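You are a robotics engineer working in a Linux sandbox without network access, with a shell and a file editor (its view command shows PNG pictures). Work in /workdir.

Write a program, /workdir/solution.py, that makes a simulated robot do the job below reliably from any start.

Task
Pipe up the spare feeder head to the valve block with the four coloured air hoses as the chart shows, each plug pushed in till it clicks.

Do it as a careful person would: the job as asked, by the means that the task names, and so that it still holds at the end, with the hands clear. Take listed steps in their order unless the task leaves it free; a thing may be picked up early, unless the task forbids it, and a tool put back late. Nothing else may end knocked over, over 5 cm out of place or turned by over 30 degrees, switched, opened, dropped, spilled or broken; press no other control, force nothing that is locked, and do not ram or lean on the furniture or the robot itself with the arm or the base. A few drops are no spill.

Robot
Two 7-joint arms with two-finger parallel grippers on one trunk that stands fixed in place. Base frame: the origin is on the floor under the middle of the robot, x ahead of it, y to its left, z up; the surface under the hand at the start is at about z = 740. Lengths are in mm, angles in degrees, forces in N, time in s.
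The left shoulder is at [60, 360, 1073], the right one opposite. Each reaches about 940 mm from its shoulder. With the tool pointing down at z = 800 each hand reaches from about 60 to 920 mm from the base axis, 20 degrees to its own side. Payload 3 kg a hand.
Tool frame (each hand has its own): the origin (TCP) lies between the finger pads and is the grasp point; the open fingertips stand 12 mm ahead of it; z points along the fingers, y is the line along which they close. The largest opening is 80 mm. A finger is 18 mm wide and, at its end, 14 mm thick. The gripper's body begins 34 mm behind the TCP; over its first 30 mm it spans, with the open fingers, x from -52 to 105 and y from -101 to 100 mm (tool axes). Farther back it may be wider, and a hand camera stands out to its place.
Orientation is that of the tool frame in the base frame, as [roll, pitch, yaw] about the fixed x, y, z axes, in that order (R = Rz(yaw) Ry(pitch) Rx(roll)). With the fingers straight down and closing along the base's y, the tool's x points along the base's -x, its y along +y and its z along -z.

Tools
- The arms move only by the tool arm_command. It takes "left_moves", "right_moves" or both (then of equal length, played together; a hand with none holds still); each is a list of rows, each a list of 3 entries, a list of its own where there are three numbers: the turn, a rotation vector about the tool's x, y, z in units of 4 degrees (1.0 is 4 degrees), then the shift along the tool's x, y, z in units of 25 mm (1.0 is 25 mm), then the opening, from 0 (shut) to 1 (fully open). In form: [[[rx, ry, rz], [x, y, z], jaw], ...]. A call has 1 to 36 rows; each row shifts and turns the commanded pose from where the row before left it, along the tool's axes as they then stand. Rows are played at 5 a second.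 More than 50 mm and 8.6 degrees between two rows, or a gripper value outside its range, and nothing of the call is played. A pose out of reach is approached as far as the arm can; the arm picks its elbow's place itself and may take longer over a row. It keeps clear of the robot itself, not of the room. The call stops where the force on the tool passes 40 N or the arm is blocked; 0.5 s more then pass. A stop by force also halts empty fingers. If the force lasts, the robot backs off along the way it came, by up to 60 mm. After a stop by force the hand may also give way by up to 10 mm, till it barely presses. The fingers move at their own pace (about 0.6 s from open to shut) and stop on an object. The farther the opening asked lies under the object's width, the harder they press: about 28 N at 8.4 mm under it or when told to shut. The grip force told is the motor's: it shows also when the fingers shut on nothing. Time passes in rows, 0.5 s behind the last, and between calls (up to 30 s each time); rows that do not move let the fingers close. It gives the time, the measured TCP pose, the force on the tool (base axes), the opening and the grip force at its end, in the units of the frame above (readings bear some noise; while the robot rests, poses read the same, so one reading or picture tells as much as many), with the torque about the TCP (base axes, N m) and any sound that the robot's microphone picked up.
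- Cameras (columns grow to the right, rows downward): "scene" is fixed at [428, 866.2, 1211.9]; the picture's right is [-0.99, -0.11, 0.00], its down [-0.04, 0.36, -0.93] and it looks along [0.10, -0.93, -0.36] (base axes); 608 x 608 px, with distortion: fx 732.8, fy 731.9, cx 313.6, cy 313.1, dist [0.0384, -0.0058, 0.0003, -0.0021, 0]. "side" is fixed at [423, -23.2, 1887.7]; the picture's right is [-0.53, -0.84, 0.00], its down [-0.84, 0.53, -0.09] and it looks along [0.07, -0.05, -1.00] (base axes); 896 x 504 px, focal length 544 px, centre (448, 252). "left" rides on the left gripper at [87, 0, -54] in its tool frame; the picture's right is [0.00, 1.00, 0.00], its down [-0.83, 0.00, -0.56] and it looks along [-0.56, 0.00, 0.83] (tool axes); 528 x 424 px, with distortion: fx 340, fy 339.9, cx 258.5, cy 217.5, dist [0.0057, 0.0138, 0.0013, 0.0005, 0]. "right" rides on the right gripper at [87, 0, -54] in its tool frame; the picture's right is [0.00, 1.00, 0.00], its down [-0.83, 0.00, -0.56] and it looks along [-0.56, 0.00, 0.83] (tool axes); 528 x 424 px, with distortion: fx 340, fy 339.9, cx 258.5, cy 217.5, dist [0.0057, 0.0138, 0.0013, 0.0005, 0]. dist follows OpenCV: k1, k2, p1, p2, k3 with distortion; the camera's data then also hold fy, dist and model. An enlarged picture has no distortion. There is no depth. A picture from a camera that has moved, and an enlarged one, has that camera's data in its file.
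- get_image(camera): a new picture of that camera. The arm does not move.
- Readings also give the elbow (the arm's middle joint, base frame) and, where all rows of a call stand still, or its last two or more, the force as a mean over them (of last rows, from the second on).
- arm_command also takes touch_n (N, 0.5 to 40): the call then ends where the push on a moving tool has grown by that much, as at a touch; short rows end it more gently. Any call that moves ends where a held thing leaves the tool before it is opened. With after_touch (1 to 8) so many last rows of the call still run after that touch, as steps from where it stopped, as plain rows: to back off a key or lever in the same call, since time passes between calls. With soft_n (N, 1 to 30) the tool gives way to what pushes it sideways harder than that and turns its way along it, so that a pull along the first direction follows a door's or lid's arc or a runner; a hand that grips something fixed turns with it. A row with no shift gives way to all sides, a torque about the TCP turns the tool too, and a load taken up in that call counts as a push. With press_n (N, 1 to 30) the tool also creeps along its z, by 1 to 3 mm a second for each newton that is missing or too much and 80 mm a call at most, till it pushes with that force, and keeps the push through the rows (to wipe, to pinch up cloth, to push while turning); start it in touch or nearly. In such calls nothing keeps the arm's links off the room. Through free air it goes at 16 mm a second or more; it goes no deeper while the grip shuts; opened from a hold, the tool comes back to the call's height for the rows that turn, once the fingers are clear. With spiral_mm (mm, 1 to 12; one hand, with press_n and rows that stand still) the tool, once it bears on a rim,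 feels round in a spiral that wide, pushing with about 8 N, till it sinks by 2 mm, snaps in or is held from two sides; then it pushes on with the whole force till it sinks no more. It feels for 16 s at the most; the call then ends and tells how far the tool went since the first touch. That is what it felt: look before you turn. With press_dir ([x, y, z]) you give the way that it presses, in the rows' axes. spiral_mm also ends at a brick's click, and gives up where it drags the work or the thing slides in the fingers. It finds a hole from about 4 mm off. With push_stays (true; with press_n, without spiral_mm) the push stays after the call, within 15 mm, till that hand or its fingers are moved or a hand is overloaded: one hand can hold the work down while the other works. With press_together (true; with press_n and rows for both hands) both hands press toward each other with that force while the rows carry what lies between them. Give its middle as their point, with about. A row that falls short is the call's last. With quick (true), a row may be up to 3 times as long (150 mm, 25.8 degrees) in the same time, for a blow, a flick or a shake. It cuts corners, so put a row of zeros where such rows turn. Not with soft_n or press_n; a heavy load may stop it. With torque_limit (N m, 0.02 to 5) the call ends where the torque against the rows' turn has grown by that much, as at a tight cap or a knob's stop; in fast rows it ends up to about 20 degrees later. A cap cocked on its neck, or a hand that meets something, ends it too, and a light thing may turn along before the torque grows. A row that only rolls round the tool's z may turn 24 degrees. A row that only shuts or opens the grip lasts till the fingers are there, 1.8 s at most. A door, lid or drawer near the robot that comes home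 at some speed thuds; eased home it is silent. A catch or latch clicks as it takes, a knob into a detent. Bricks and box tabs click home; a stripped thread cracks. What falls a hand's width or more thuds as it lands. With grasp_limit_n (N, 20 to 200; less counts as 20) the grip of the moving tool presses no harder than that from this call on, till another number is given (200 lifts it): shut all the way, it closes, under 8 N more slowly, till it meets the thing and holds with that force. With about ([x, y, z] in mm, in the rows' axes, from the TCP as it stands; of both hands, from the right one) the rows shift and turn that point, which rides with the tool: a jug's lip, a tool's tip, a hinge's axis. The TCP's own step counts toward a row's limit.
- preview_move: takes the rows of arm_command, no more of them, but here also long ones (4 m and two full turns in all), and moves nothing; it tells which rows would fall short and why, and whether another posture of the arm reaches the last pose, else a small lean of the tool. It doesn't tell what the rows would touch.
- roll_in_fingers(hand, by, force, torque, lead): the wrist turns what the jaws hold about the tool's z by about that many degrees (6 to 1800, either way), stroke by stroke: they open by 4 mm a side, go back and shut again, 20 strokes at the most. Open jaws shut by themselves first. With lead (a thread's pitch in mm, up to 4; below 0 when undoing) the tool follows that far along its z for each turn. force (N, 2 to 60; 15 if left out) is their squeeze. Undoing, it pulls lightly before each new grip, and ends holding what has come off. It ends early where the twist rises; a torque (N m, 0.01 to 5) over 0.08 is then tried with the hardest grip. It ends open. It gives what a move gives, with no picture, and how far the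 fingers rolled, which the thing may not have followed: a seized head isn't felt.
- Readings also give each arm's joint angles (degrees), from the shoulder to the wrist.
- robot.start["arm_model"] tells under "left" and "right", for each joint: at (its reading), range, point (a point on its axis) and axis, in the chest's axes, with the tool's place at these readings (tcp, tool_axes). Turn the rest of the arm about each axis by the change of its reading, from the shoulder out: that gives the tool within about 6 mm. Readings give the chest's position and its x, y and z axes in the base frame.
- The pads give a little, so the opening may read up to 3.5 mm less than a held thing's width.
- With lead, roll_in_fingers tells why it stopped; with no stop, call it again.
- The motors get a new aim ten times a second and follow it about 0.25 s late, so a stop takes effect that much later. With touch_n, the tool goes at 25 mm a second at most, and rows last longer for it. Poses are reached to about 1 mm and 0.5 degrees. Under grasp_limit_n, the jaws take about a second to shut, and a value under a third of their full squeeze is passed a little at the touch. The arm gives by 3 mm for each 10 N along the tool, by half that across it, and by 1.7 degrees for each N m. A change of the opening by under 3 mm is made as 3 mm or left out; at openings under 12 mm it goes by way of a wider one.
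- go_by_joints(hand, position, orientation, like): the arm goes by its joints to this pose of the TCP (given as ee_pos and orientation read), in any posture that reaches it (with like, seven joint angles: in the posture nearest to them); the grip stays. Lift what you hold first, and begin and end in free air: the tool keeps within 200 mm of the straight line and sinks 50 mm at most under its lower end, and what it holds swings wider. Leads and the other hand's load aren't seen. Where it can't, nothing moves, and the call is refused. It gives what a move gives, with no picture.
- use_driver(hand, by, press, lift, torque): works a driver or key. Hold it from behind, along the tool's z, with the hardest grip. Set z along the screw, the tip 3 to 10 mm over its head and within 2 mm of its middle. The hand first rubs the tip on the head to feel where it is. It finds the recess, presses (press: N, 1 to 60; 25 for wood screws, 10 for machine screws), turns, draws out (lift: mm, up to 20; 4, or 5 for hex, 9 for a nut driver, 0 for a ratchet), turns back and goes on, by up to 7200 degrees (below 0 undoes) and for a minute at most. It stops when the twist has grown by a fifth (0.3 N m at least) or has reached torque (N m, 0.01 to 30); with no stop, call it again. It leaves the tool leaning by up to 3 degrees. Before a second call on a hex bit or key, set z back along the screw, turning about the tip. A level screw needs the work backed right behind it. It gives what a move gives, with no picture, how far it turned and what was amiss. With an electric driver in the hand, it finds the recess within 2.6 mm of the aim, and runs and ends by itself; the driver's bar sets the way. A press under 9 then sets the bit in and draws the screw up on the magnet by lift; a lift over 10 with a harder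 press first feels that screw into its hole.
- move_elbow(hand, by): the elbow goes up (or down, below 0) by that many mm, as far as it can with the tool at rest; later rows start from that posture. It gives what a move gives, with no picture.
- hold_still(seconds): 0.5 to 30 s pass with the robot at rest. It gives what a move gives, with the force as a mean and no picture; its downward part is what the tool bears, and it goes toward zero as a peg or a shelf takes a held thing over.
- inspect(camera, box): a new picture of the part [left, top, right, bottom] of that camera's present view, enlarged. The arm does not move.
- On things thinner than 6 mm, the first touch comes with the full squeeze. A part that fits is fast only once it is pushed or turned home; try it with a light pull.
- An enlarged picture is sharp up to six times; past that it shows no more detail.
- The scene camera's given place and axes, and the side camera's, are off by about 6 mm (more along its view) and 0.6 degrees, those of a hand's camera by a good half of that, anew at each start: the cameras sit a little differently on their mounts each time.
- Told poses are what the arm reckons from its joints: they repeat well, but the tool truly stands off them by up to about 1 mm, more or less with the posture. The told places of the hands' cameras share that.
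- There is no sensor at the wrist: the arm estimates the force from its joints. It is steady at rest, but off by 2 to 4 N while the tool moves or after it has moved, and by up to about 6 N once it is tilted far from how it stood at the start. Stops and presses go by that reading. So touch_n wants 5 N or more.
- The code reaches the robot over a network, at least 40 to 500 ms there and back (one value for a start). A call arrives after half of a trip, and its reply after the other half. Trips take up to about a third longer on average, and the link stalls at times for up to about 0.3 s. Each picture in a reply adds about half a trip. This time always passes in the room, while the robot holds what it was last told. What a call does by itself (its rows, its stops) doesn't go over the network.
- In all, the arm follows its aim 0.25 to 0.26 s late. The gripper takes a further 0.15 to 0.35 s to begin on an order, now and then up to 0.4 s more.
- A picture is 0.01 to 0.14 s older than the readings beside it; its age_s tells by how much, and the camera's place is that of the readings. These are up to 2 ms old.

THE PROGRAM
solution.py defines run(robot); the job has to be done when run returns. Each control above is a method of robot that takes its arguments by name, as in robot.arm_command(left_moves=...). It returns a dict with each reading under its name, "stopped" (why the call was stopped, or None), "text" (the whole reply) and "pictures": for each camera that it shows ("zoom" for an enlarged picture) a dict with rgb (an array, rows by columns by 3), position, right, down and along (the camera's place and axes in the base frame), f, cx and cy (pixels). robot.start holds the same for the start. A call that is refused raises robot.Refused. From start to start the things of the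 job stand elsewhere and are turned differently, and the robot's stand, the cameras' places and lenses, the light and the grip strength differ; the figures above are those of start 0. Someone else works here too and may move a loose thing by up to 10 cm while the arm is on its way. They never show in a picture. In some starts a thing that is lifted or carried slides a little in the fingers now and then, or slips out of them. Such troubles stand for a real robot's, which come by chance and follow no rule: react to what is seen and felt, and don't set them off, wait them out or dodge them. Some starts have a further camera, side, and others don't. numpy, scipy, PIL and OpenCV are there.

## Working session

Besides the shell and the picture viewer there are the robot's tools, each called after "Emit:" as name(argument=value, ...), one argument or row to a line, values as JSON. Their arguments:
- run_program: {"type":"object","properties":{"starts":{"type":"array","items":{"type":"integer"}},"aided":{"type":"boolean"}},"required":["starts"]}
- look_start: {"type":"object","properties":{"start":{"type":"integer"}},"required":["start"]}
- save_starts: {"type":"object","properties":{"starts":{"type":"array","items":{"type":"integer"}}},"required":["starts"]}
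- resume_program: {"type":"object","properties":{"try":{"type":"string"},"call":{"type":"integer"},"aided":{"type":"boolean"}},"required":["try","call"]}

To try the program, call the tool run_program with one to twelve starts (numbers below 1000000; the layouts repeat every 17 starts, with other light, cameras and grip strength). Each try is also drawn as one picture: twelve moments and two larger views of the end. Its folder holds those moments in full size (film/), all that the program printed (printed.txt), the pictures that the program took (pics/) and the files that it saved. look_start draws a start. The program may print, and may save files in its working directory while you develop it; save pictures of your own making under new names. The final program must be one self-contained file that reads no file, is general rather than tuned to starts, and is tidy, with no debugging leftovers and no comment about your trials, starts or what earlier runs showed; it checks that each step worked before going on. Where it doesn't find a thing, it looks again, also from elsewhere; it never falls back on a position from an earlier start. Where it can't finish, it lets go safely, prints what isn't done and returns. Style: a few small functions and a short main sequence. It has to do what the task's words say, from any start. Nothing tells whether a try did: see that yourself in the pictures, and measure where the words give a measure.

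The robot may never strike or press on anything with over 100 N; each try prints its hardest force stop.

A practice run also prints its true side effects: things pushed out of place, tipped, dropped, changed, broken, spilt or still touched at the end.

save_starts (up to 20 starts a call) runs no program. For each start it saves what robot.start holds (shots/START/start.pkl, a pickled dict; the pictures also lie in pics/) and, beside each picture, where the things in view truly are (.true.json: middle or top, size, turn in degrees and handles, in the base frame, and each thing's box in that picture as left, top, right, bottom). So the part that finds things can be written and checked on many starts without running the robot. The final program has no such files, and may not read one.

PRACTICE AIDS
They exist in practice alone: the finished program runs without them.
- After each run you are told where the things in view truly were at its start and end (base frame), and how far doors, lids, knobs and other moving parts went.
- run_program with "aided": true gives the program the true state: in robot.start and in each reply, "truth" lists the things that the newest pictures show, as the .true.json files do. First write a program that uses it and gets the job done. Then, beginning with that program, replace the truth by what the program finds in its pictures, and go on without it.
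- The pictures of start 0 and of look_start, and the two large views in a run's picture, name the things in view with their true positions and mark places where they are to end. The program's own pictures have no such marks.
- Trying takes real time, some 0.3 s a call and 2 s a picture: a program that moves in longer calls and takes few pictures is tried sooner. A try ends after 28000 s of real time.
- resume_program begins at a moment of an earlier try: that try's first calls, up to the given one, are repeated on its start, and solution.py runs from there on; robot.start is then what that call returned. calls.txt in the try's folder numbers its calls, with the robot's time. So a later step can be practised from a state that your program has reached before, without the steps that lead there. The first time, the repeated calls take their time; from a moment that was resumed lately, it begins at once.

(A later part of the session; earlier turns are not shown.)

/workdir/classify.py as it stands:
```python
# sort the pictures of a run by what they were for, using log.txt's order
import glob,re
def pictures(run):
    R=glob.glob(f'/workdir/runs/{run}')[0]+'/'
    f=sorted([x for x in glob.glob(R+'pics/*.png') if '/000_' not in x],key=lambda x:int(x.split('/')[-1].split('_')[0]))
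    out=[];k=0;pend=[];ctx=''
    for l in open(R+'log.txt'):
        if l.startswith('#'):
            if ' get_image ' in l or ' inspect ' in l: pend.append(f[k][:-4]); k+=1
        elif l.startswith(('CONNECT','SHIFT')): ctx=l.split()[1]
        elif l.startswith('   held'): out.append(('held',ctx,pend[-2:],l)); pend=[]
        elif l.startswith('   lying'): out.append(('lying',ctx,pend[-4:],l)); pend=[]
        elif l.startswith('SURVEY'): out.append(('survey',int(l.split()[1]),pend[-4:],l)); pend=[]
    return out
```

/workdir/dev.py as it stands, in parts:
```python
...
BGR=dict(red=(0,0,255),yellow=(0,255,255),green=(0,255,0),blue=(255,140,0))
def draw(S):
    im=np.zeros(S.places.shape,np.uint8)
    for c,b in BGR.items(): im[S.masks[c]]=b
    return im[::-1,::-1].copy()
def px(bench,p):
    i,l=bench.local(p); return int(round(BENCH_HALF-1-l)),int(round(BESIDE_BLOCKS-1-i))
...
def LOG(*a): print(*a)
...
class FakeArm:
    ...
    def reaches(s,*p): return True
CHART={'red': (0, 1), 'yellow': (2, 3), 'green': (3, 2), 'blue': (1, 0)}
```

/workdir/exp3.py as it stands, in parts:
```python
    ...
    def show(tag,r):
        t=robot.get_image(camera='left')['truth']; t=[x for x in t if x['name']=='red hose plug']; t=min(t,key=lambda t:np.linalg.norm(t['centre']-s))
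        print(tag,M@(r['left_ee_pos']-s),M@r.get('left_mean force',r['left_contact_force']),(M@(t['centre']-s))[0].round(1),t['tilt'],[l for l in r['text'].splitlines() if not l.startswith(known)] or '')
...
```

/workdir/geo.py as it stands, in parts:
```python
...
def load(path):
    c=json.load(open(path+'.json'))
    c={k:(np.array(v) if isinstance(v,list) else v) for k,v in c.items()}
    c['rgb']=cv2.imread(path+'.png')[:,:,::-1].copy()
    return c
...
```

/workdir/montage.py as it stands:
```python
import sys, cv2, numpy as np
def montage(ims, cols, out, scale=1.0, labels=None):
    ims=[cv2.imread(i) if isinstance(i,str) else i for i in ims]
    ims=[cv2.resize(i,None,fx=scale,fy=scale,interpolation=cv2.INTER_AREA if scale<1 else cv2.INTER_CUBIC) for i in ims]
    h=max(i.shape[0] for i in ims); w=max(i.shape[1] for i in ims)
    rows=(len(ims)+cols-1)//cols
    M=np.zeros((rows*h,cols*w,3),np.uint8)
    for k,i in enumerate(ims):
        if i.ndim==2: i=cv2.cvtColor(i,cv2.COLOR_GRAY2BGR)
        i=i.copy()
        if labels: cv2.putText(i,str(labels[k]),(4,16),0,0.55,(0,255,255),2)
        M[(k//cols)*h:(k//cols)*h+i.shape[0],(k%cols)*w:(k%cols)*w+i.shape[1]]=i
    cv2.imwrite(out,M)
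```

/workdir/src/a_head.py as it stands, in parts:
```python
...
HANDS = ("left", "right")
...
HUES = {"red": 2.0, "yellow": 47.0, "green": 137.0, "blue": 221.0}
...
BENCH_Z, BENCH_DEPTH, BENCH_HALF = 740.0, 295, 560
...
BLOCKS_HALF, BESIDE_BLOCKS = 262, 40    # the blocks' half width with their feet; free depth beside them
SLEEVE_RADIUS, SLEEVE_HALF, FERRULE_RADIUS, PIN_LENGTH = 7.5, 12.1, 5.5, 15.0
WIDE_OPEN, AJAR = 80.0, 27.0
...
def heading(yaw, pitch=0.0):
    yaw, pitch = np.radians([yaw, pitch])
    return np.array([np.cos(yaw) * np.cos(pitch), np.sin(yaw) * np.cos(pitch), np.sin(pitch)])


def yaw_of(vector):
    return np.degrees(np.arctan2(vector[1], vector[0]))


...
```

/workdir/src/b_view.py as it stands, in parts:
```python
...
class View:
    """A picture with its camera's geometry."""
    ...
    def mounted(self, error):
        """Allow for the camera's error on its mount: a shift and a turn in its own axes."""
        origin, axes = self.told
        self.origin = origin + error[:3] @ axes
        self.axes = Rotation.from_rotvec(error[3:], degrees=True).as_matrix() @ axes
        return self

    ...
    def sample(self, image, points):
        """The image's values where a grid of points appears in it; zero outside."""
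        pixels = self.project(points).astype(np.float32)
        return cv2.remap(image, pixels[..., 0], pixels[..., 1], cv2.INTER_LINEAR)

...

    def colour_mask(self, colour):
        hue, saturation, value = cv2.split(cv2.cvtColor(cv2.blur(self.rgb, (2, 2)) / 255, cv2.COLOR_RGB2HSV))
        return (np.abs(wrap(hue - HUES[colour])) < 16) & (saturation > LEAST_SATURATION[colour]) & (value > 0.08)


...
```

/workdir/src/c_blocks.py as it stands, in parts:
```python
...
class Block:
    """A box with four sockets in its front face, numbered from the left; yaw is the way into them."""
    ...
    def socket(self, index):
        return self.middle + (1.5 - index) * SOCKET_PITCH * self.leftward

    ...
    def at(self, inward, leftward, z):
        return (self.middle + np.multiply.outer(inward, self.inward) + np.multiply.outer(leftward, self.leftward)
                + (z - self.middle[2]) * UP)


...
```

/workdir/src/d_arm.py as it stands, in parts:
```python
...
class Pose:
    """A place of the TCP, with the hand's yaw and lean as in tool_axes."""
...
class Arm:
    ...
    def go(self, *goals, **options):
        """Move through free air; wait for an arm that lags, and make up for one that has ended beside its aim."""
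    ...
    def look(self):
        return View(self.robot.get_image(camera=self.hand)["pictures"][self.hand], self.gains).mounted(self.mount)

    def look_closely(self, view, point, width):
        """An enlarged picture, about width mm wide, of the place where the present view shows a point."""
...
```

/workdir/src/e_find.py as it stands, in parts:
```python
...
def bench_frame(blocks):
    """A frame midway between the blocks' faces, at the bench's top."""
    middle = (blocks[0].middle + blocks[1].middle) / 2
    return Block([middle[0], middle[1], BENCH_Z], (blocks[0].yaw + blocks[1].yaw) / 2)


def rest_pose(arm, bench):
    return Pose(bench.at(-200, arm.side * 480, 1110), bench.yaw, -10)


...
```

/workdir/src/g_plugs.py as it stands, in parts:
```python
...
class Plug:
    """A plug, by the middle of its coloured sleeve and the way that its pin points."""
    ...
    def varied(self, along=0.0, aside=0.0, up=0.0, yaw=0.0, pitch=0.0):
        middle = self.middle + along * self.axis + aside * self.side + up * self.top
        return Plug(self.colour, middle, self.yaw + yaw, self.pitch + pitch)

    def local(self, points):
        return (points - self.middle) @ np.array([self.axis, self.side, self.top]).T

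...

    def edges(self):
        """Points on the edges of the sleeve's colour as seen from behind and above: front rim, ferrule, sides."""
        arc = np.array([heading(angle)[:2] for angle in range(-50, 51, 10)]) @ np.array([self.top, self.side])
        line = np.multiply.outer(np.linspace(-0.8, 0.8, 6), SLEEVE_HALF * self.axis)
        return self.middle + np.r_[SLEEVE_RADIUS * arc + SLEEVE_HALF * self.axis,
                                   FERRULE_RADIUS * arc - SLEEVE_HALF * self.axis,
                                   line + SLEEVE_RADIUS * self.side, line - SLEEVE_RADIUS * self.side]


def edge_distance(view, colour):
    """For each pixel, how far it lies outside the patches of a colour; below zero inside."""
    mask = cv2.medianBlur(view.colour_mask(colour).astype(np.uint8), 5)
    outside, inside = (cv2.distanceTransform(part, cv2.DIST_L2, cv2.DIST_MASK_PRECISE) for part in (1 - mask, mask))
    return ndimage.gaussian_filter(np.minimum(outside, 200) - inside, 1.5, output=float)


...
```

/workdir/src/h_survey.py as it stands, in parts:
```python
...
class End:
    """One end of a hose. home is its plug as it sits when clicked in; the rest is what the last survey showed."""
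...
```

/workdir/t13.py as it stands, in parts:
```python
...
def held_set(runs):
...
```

View /workdir/v/a.png

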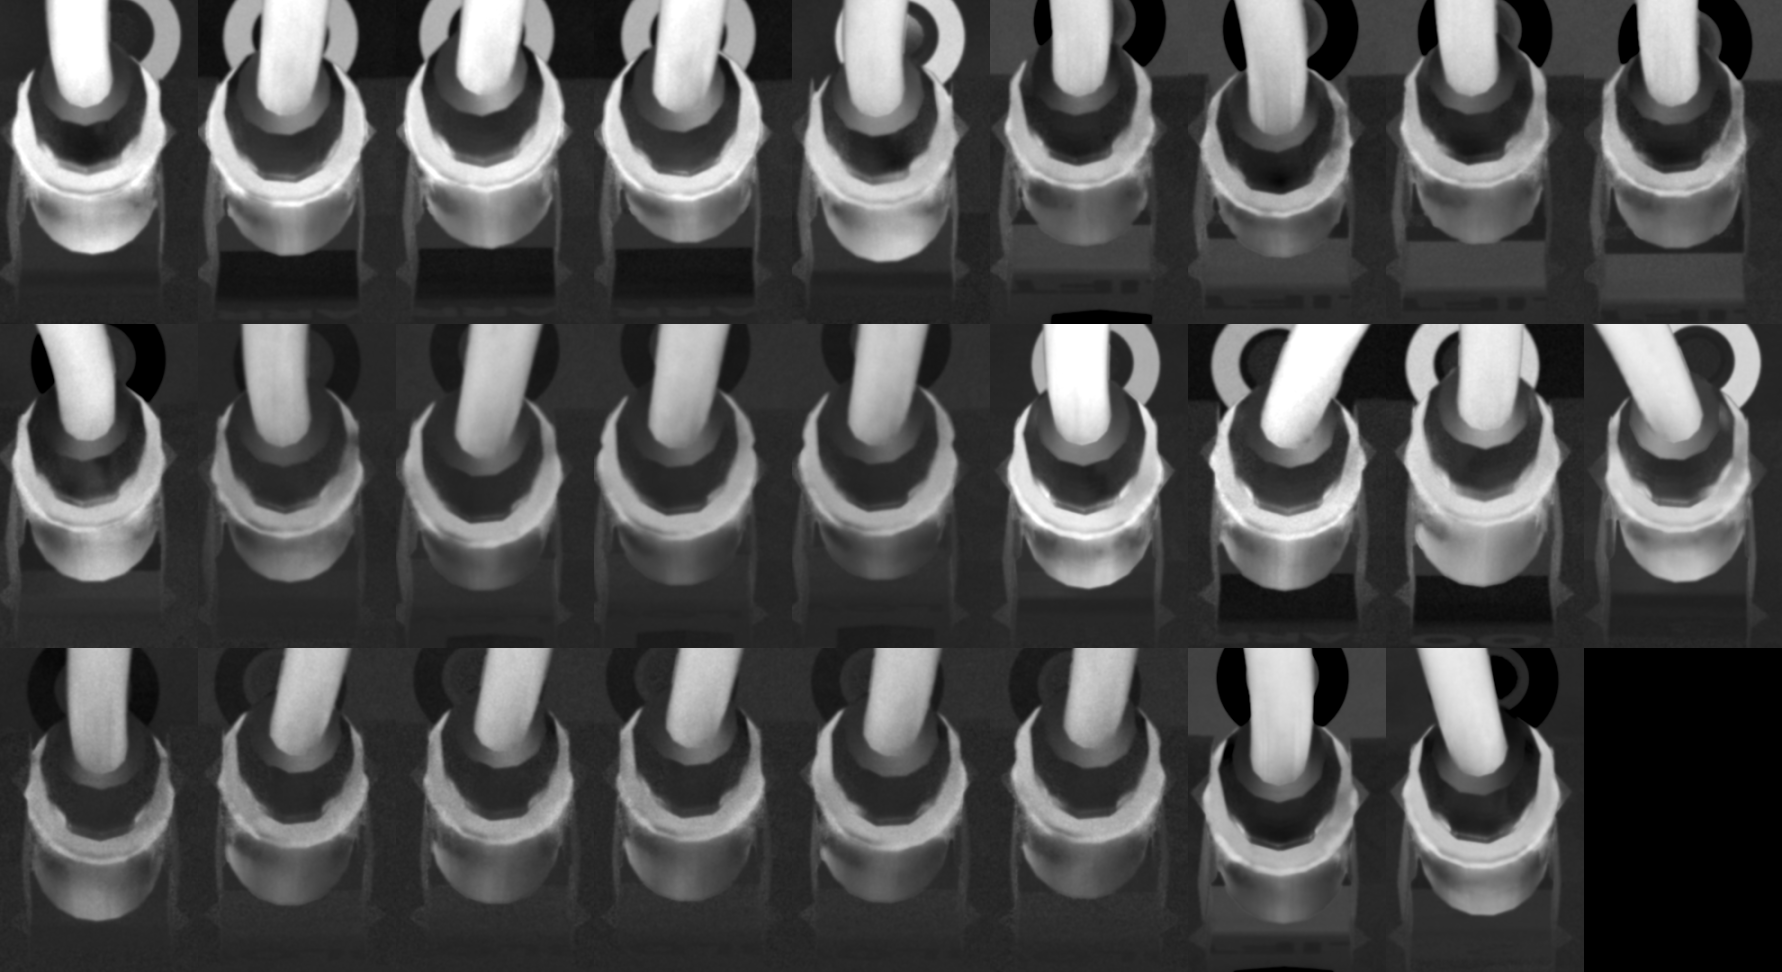

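```bash
cd /workdir && python3 - <<'E'
import re
def sub(f,a,b):
    s=open(f).read(); assert s.count(a)==1,(f,a,s.count(a)); open(f,'w').write(s.replace(a,b))
sub('src/b_view.py','''    def colour_mask(self''','''    def tint(self, colour):
        """How strongly each pixel leans towards a colour; zero for greys."""
        rgb = cv2.GaussianBlur(self.rgb, (0, 0), 1.0)
        return rgb @ np.cos(np.radians(HUES[colour] - np.float32([0, 120, 240]))) / (rgb.sum(2) + 30)

    def colour_mask(self''')
sub('src/b_view.py','cv2.remap(image, pixels','cv2.remap(image.astype(np.float32), pixels')
s=open('src/g_plugs.py').read()
a=s.index('    def edges(self):'); b=s.index('def edge_distance')
s=s[:a]+'''    def rim(self, along, radius):
        """Points on the upper part of a circle round the plug's axis."""
        arc = np.array([heading(angle)[:2] for angle in range(-50, 51, 10)]) @ np.array([self.top, self.side])
        return self.middle + along * self.axis + radius * arc

    def edges(self):
        """Points on the edges of the sleeve's colour as seen from behind and above: front rim, ferrule, sides."""
        line = self.middle + np.multiply.outer(np.linspace(-0.8, 0.8, 6), SLEEVE_HALF * self.axis)
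        return np.r_[self.rim(SLEEVE_HALF, SLEEVE_RADIUS), self.rim(-SLEEVE_HALF, FERRULE_RADIUS),
                     line + SLEEVE_RADIUS * self.side, line - SLEEVE_RADIUS * self.side]


'''+s[b:]
s+='''

def fit_held_plug(guess, view):
    """The plug between the fingers, from the rims at both ends of its sleeve; None if these do not show."""
    tint = view.tint(guess.colour)

    def find_rim(along, radius, towards_colour, lifts):
        coloured, grey = (view.sample(tint, guess.rim(along, radius + step) + lifts[:, None, None] * guess.top)
                          for step in (towards_colour, -towards_colour))
        contrast = np.mean((coloured - grey) / (abs(coloured) + abs(grey) + 0.1), axis=1)
        return lifts[contrast.argmax()], contrast.max()

    rear, rear_contrast = find_rim(-SLEEVE_HALF, FERRULE_RADIUS, 0.4, np.arange(-5, 5, 0.1))
    front, front_contrast = find_rim(SLEEVE_HALF, SLEEVE_RADIUS, -0.4, rear + np.arange(-2.5, 4, 0.1))
    LOG('   held', np.array([rear, front]), round(rear_contrast, 2), round(front_contrast, 2))
    if rear_contrast < 0.12 or front_contrast < 0.06:
        return None
    return guess.varied(up=(rear + front) / 2, pitch=np.degrees((front - rear) / (2 * SLEEVE_HALF)))


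def gap_at_socket(home, view):
    """How far a plug stands proud of its socket, from where its ferrule meets its sleeve; None if none is in it."""
    gaps_tried, steps = np.arange(-3, PIN_LENGTH, 0.2), np.arange(-7, 16, 0.25)
    joint = home.varied(-SLEEVE_HALF, up=FERRULE_RADIUS).middle
    coloured = view.sample(view.colour_mask(home.colour), joint + (steps - gaps_tried[:, None])[..., None] * home.axis)
    match = coloured[:, steps > 0].mean(1) - coloured[:, steps < 0].mean(1)
    LOG('   socket', home.colour, round(gaps_tried[match.argmax()], 1), round(match.max(), 2))
    return gaps_tried[match.argmax()] if match.max() > 0.6 else None
'''
open('src/g_plugs.py','w').write(s)
E
cat > t15.py <<'E'
from t13 import *
for f,v,g in held_set(['017_start0','017_start2']):
    print(f.split('/')[-1][:3],g.colour[0],end=' '); fit_held_plug(g,v)
import dev
out=[]
dev.LOG=lambda *a: out.append(f'{a[1][0]} {a[2]:5.1f} {a[3]:4.2f}')
for r in ('017_start0','017_start2'):
    cal=pickle.load(open(f'runs/{r}/cal.pkl','rb')); blocks=[Block(*b) for b in cal['blocks']]; bench=bench_frame(blocks)
    for kind,n,fs,l in pictures(r):
        if kind=='survey' and n%6==4:
            out.clear()
            for h in range(2):
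                v=View(load(fs[2+h]),cal['gains'][h]).mounted(cal['mounts'][h])
                for c in CHART: gap_at_socket(End(c,blocks[h],CHART[c][h],bench).home,v)
            print(n,' | '.join(out))
E
python3 t15.py
```

```text
150 r    held [-1.5 -0.5] 0.41 0.43
240 r    held [-0.2 -0.3] 0.36 0.38
288 r    held [-1.5 -1. ] 0.34 0.36
315 r    held [-0.7 -1.6] 0.34 0.31
520 y    held [-0.3  0.8] 0.33 0.39
585 b    held [-1.2 -1. ] 0.44 0.13
613 b    held [1.4 0.4] 0.51 0.13
661 b    held [-1.4 -1.3] 0.44 0.25
686 b    held [-1.  -1.3] 0.46 0.34
714 b    held [-0.4 -0.1] 0.33 0.44
782 g    held [0.4 0.3] 0.23 0.17
809 g    held [1.4 1.2] 0.27 0.11
833 g    held [0.4 0.6] 0.32 0.15
858 g    held [0.3 0.3] 0.26 0.11
145 r    held [-0.2  0.8] 0.42 0.55
174 r    held [0.6 0.7] 0.32 0.42
203 y    held [-0.8  0.3] 0.32 0.41
232 y    held [-0.2  0.1] 0.29 0.56
286 g    held [1. 1.] 0.35 0.28
314 g    held [0.1 0.3] 0.36 0.15
340 g    held [-0.5 -0.2] 0.35 0.17
366 g    held [-0.7 -0.3] 0.34 0.17
415 g    held [0.3 0.1] 0.35 0.13
440 g    held [-1. -1.] 0.35 0.16
470 b    held [1.5 3.5] 0.47 0.11
520 b    held [1.2 1.4] 0.43 0.42
4 r  -1.2 1.00 | y  -3.0 0.00 | g  -3.0 0.00 | b  -3.0 0.00 | r  -3.0 0.00 | y  -3.0 0.00 | g  -3.0 0.00 | b  -3.0 0.00
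10 r  -0.2 1.00 | y  -3.0 0.00 | g  -3.0 0.00 | b  -3.0 0.00 | r  -3.0 0.00 | y  -3.0 0.00 | g  -3.0 0.00 | b  -3.0 0.00
16 r   0.0 1.00 | y  -3.0 0.00 | g  -3.0 0.00 | b  -3.0 0.00 | r  -3.0 0.00 | y  -3.0 0.00 | g  -3.0 0.00 | b  -3.0 0.00
22 r   0.0 1.00 | y  -3.0 0.00 | g  -3.0 0.00 | b  -3.0 0.00 | r  -3.0 0.00 | y  -3.0 0.00 | g  -3.0 0.00 | b  -3.0 0.00
28 r   0.0 1.00 | y  -1.0 1.00 | g  -3.0 0.00 | b  -3.0 0.00 | r  -3.0 0.00 | y  -3.0 0.01 | g  -3.0 0.00 | b  -3.0 0.00
34 r   0.0 1.00 | y  -0.6 1.00 | g  -1.0 1.00 | b  -0.8 1.00 | r  -3.0 0.00 | y  -3.0 0.00 | g  -3.0 0.00 | b  -3.0 0.00
40 r   0.0 1.00 | y   0.0 1.00 | g  -0.8 1.00 | b  -1.2 1.00 | r  -3.0 0.00 | y  -3.0 0.00 | g  -1.4 1.00 | b  -3.0 0.00
4 r  -1.0 1.00 | y  -3.0 0.00 | g  -3.0 0.00 | b  -3.0 0.00 | r  -3.0 0.00 | y  -3.0 0.00 | g  -3.0 0.00 | b  -3.0 0.00
10 r  -0.8 1.00 | y  -0.8 1.00 | g  -0.8 1.00 | b  -3.0 0.00 | r  -0.6 1.00 | y  -0.6 1.00 | g  -3.0 0.00 | b  -3.0 0.00
16 r  -1.0 1.00 | y  -1.0 1.00 | g  -0.8 1.00 | b  -3.0 0.00 | r  -0.8 1.00 | y  -1.0 1.00 | g  -3.0 0.00 | b  -3.0 0.00
22 r  -1.0 1.00 | y  -0.6 1.00 | g  -0.8 1.00 | b  -1.2 1.00 | r  -1.0 1.00 | y  -1.2 1.00 | g  -3.0 0.00 | b  -0.2 1.00
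28 r  -1.0 1.00 | y  -0.6 0.99 | g  -0.4 1.00 | b  -1.2 1.00 | r  -1.0 1.00 | y  -1.0 1.00 | g  -3.0 0.00 | b  -0.2 1.00
34 r  -1.0 1.00 | y  -0.6 1.00 | g  -0.8 1.00 | b  -1.2 1.00 | r  -1.0 1.00 | y  -1.0 1.00 | g  -3.0 0.00 | b  -0.2 1.00
40 r  -1.0 1.00 | y  -0.6 0.99 | g  -0.4 1.00 | b  -1.2 1.00 | r  -1.0 1.00 | y  -1.2 1.00 | g  -3.0 0.00 | b  -0.2 1.00
```

```bash
cd /workdir && python3 - <<'E'
def sub(f,a,b):
    s=open(f).read(); assert s.count(a)==1,(f,a,s.count(a)); open(f,'w').write(s.replace(a,b))
sub('src/g_plugs.py','''    return guess.varied(up=(rear + front) / 2, pitch=np.degrees((front - rear) / (2 * SLEEVE_HALF)))''',
'''    rise = front - rear - np.clip(front - rear, -1, 1)
    return guess.varied(up=front - rise / 2, pitch=np.degrees(rise / (2 * SLEEVE_HALF)))''')
E
cat > src/h_survey.py <<'E'

# ---------------------------------------------------------------- the state of the bench

def longest_line(points, at_edge):
    """The longest line through scattered points, 1 mm a step.

    It leaps gaps, by choice straight ahead or where the hose leaves the bench's edge and comes back.
    """
    ways = points[:, None] - points
    lengths = np.linalg.norm(ways, axis=2)
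    near = ways * (lengths < 16)[..., None]
    grain = np.einsum("ija,ijb->iab", near, near)
    swerve = 1 - np.einsum("ija,iab,ijb->ij", ways, grain, ways) / (lengths ** 2 * np.einsum("iaa->i", grain)[:, None] + 1e-6)
    tree = csgraph.minimum_spanning_tree(lengths * np.where(np.outer(at_edge, at_edge), 0.1, 1 + 3 * (swerve + swerve.T)))
    first = csgraph.dijkstra(tree, False, 0, unweighted=True).argmax()
    counts, before = csgraph.dijkstra(tree, False, first, return_predecessors=True, unweighted=True)
    chain = [counts.argmax()]
    while chain[-1] != first:
        chain.append(before[chain[-1]])
    line = points[chain]
    for blur in (4.0, 0.5):
        run = np.r_[0, np.cumsum(np.linalg.norm(np.diff(line, axis=0), axis=1))]
        line = np.array([np.interp(np.arange(0, run[-1]), run, values) for values in line.T]).T
        line = ndimage.gaussian_filter1d(line, blur, axis=0, mode="nearest")
    return line


class Map:
    """Where each colour shows on the bench before and beside the blocks, in cells of 1 mm."""

    def __init__(self, views, bench):
        inward, leftward = np.mgrid[-BENCH_DEPTH:BESIDE_BLOCKS, -BENCH_HALF:BENCH_HALF]
        self.bench, self.places, self.seen, self.masks = bench, bench.at(inward, leftward, BENCH_Z + 5), {}, {}
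        for colour in HUES:
            left, right = self.seen[colour] = [view.sample(view.colour_mask(colour), self.places) > 0.5 for view in views]
            mask = np.where(leftward > 0, left, right) & ((inward < 0) | (abs(leftward) > BLOCKS_HALF))
            labels, _ = ndimage.label(mask)
            self.masks[colour] = mask & (np.bincount(labels.ravel())[labels] > 25)

    def cells(self, *colours):
        return np.concatenate([np.zeros((0, 3))] + [self.places[self.masks[colour]] for colour in colours])

    def line(self, colour):
        """The middle line of a hose from end to end, anticlockwise; None if too little of it shows."""
        rows, cols = np.nonzero(self.masks[colour])
        if len(rows) < 400:
            return None
        squares = np.unique(np.c_[rows, cols] // 5, axis=0, return_inverse=True)[1].ravel()
        cells = self.cells(colour)
        near = cdist(cells[np.unique(squares, return_index=True)[1]], cells) < 7
        points = np.unique(near @ cells / near.sum(1)[:, None], axis=0)
        line = longest_line(points, self.bench.local(points)[:, 0] < 8 - BENCH_DEPTH)
        return line if np.cross(line - line[0], np.gradient(line, axis=0))[:, 2].sum() > 0 else line[::-1]

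    def plug(self, colour, line):
        """The plug that lies in plain view at the start of a hose's line, or None."""
        depth = ndimage.distance_transform_edt(self.seen[colour][int(self.bench.local(line[0])[1] < 0)])
        labels, _ = ndimage.label(depth > 4)
        for label in np.unique(labels[depth > 5.9]):
            core = self.places[labels == label]
            middle, (_, spread, axes) = core.mean(0), np.linalg.svd(core - core.mean(0), full_matrices=False)
            way = axes[0] * np.sign(axes[0] @ (middle - line[:50][-1]))
            if 70 < len(core) < 400 and spread[0] > 1.3 * spread[1] and np.linalg.norm(middle - line[0]) < 20:
                return Plug(colour, [middle[0], middle[1], BENCH_Z + SLEEVE_RADIUS], yaw_of(way))
        return None


class End:
    """One end of a hose. home is its plug as it sits when clicked in; plug and line are as last surveyed."""

    def __init__(self, colour, block, index, bench):
        self.colour, self.block = colour, block
        self.home = Plug(colour, block.socket(index) - SLEEVE_HALF * block.inward, block.yaw)
        self.leftward = bench.local(self.home.middle)[1]
        self.side = int(np.sign(self.leftward))
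        self.mate = self.plug = self.line = None
        self.offered = self.in_socket = self.done = False
        self.tries = self.misses = 0

    def check_socket(self, view):
        gap = gap_at_socket(self.home, view) if self.offered else None
        self.in_socket, self.done = gap is not None, gap is not None and gap < 1.0
        self.plug = self.home.varied(-gap) if self.in_socket else None

    def trace(self, bench_map):
        """Find this end on the bench: the end away from a mate in its socket, else the one on its own side."""
        self.line = bench_map.line(self.colour)
        if self.line is None or self.in_socket:
            return
        if self.mate.in_socket:
            flip = np.linalg.norm(self.line[[0, -1]] - self.mate.home.middle, axis=1).argmax()
        else:
            flip = self.side < 0
        self.line = self.line[::-1] if flip else self.line
        self.plug = bench_map.plug(self.colour, self.line)


class Site:
    """The arms, the blocks and the eight hose ends."""

    def __init__(self, arms, blocks, chart):
        self.arms, self.blocks, self.bench, self.map, self.ends = arms, blocks, bench_frame(blocks), None, []
        for colour, indices in chart.items():
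            first, second = (End(colour, block, index, self.bench) for block, index in zip(blocks, indices))
            first.mate, second.mate = second, first
            self.ends += [first, second]

    def survey(self):
        """Look down with both hands: which plugs are home, and where do the others lie?"""
        for arm in sorted(self.arms, key=lambda arm: arm.side * self.bench.local(arm.pose.place)[1]):
            arm.gap = WIDE_OPEN
            arm.go(Pose(self.bench.at(-110, arm.side * 220, 1110), self.bench.yaw, -25), rest=2)
        views = [arm.look() for arm in self.arms]
        for arm, view in zip(self.arms, views):
            ends = [end for end in self.ends if end.side == arm.side]
            close = arm.look_closely(view, ends[0].block.middle - 20 * self.bench.inward, 200)
            for end in ends:
                end.check_socket(close)
        self.map = Map(views, self.bench)
        for end in self.ends:
            end.trace(self.map)

    def arm_for(self, *poses):
        """The arm that reaches all these poses, by choice the nearer one; None if neither does."""
        leftward = np.mean([self.bench.local(pose.place)[1] for pose in poses])
        return next((arm for arm in sorted(self.arms, key=lambda arm: -arm.side * leftward) if arm.reaches(*poses)), None)

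    def make_room(self, arm):
        for other in self.arms:
            if other is not arm:
                other.go(rest_pose(other, self.bench))
E
cat > t16.py <<'E'
from dev import *
from classify import pictures
import dev; dev.LOG=lambda *a:0
def site_of(r,n,P=None):
    R=glob.glob(f'runs/{r}')[0]
    cal=pickle.load(open(f'{R}/cal.pkl','rb')); blocks=[Block(*b) for b in cal['blocks']]
    fs=[p for p in (P or pictures(r)) if p[0]=='survey' and p[1]==n][0][2]
    V=[View(load(f),cal['gains'][h%2]).mounted(cal['mounts'][h%2]) for h,f in enumerate(fs)]
    S=Site([FakeArm(h) for h in HANDS],blocks,CHART)
    for e in S.ends: e.offered=True; e.check_socket(V[2+(e.side<0)])
    S.map=Map(V[:2],S.bench)
    for e in S.ends: e.trace(S.map)
    return S
def overlay(S):
    im=draw(S.map)//2; b=S.bench
    for k in S.blocks: cv2.line(im,px(b,k.at(4,100,790)),px(b,k.at(4,-100,790)),(130,130,130),6)
    for e in S.ends:
        if e.in_socket: cv2.circle(im,px(b,e.home.middle+30*e.home.axis),7,(255,255,255) if e.done else (255,0,255),-1)
        elif e.line is not None:
            cv2.polylines(im,[np.array([px(b,p) for p in e.line])],False,BGR[e.colour],2)
            cv2.circle(im,px(b,e.line[0]),12,(255,255,255) if e.side>0 else (255,0,255),1)
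            if e.plug: cv2.arrowedLine(im,px(b,e.plug.middle),px(b,e.plug.middle+30*e.plug.axis),(255,255,255),2)
    return cv2.copyMakeBorder(im,1,1,1,1,cv2.BORDER_CONSTANT,value=(90,90,90))
if __name__=='__main__':
    r=sys.argv[1]; ns=[int(a) for a in sys.argv[2:]]; P=pictures(r)
    montage([overlay(site_of(r,n,P)) for n in ns],3,'v/m.png',0.55,[str(n) for n in ns])
E
python3 t16.py 017_start0 0 2 4 5 7 9 11 16 18 19 21 22 23 25 28 31 35 44
```

```text
Traceback (most recent call last):
  File "/workdir/t16.py", line 26, in <module>
    montage([overlay(site_of(r,n,P)) for n in ns],3,'v/m.png',0.55,[str(n) for n in ns])
                     ~~~~~~~^^^^^^^
  File "/workdir/t16.py", line 7, in site_of
    fs=[p for p in (P or pictures(r)) if p[0]=='survey' and p[1]==n][0][2]
       ~~~~~~~~~~~~~~~~~~~~~~~~~~~~~~~~~~~~~~~~~~~~~~~~~~~~~~~~~~~~~^^^
IndexError: list index out of range
```

View /workdir/v/m.png

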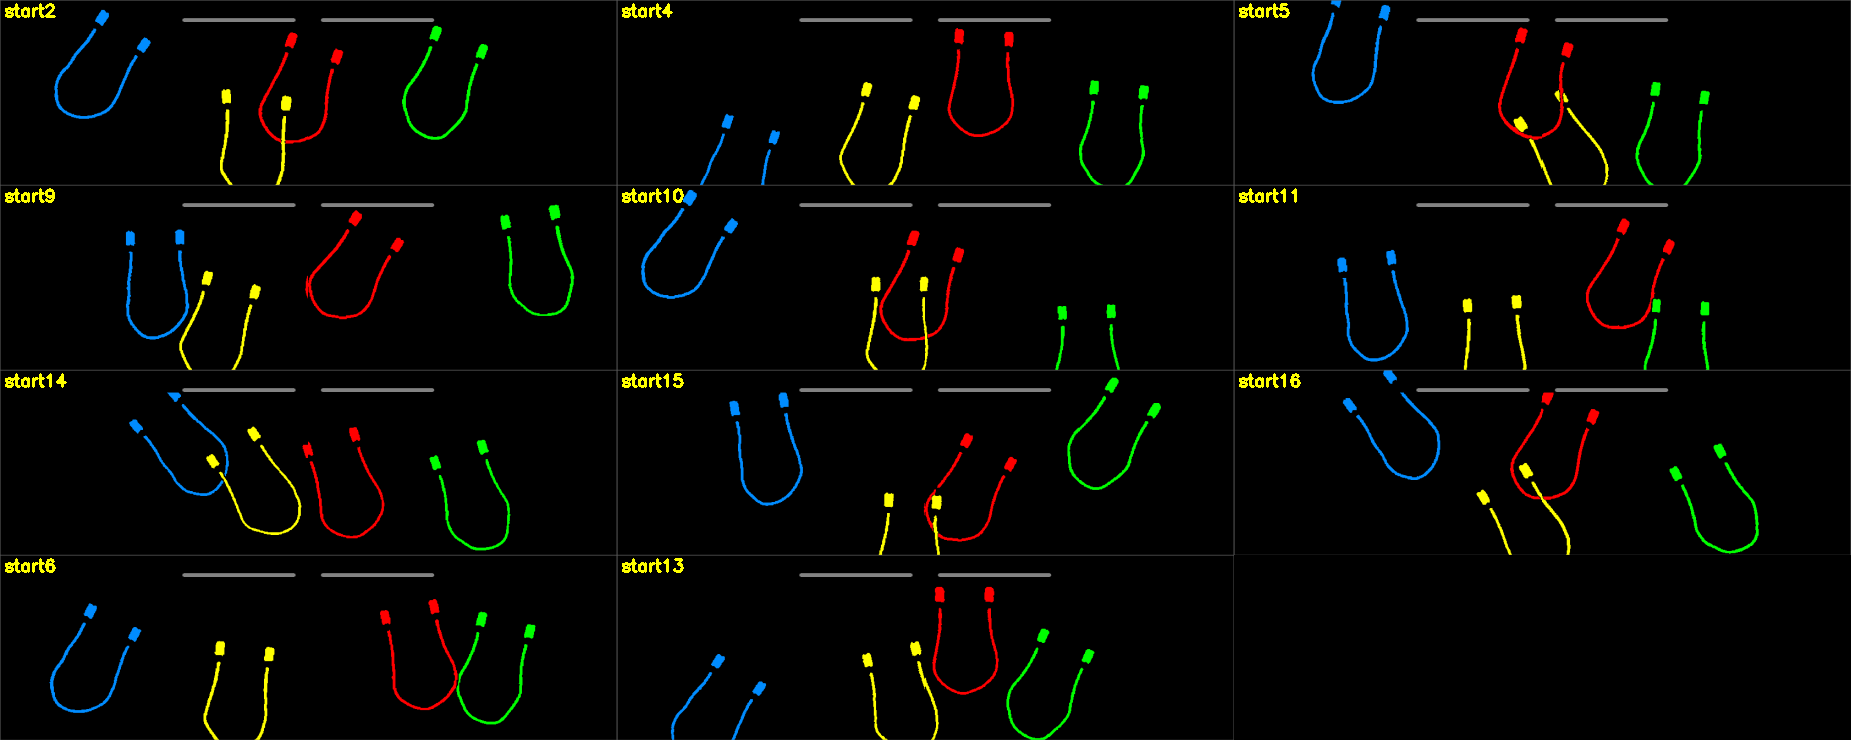

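```bash
cd /workdir && grep -c SURVEY runs/017_start0/log.txt; python3 t16.py 017_start0 2 4 5 7 11 16 18 19 21 22 23 25 28 31 35 && echo ok
```

```text
43
ok
```

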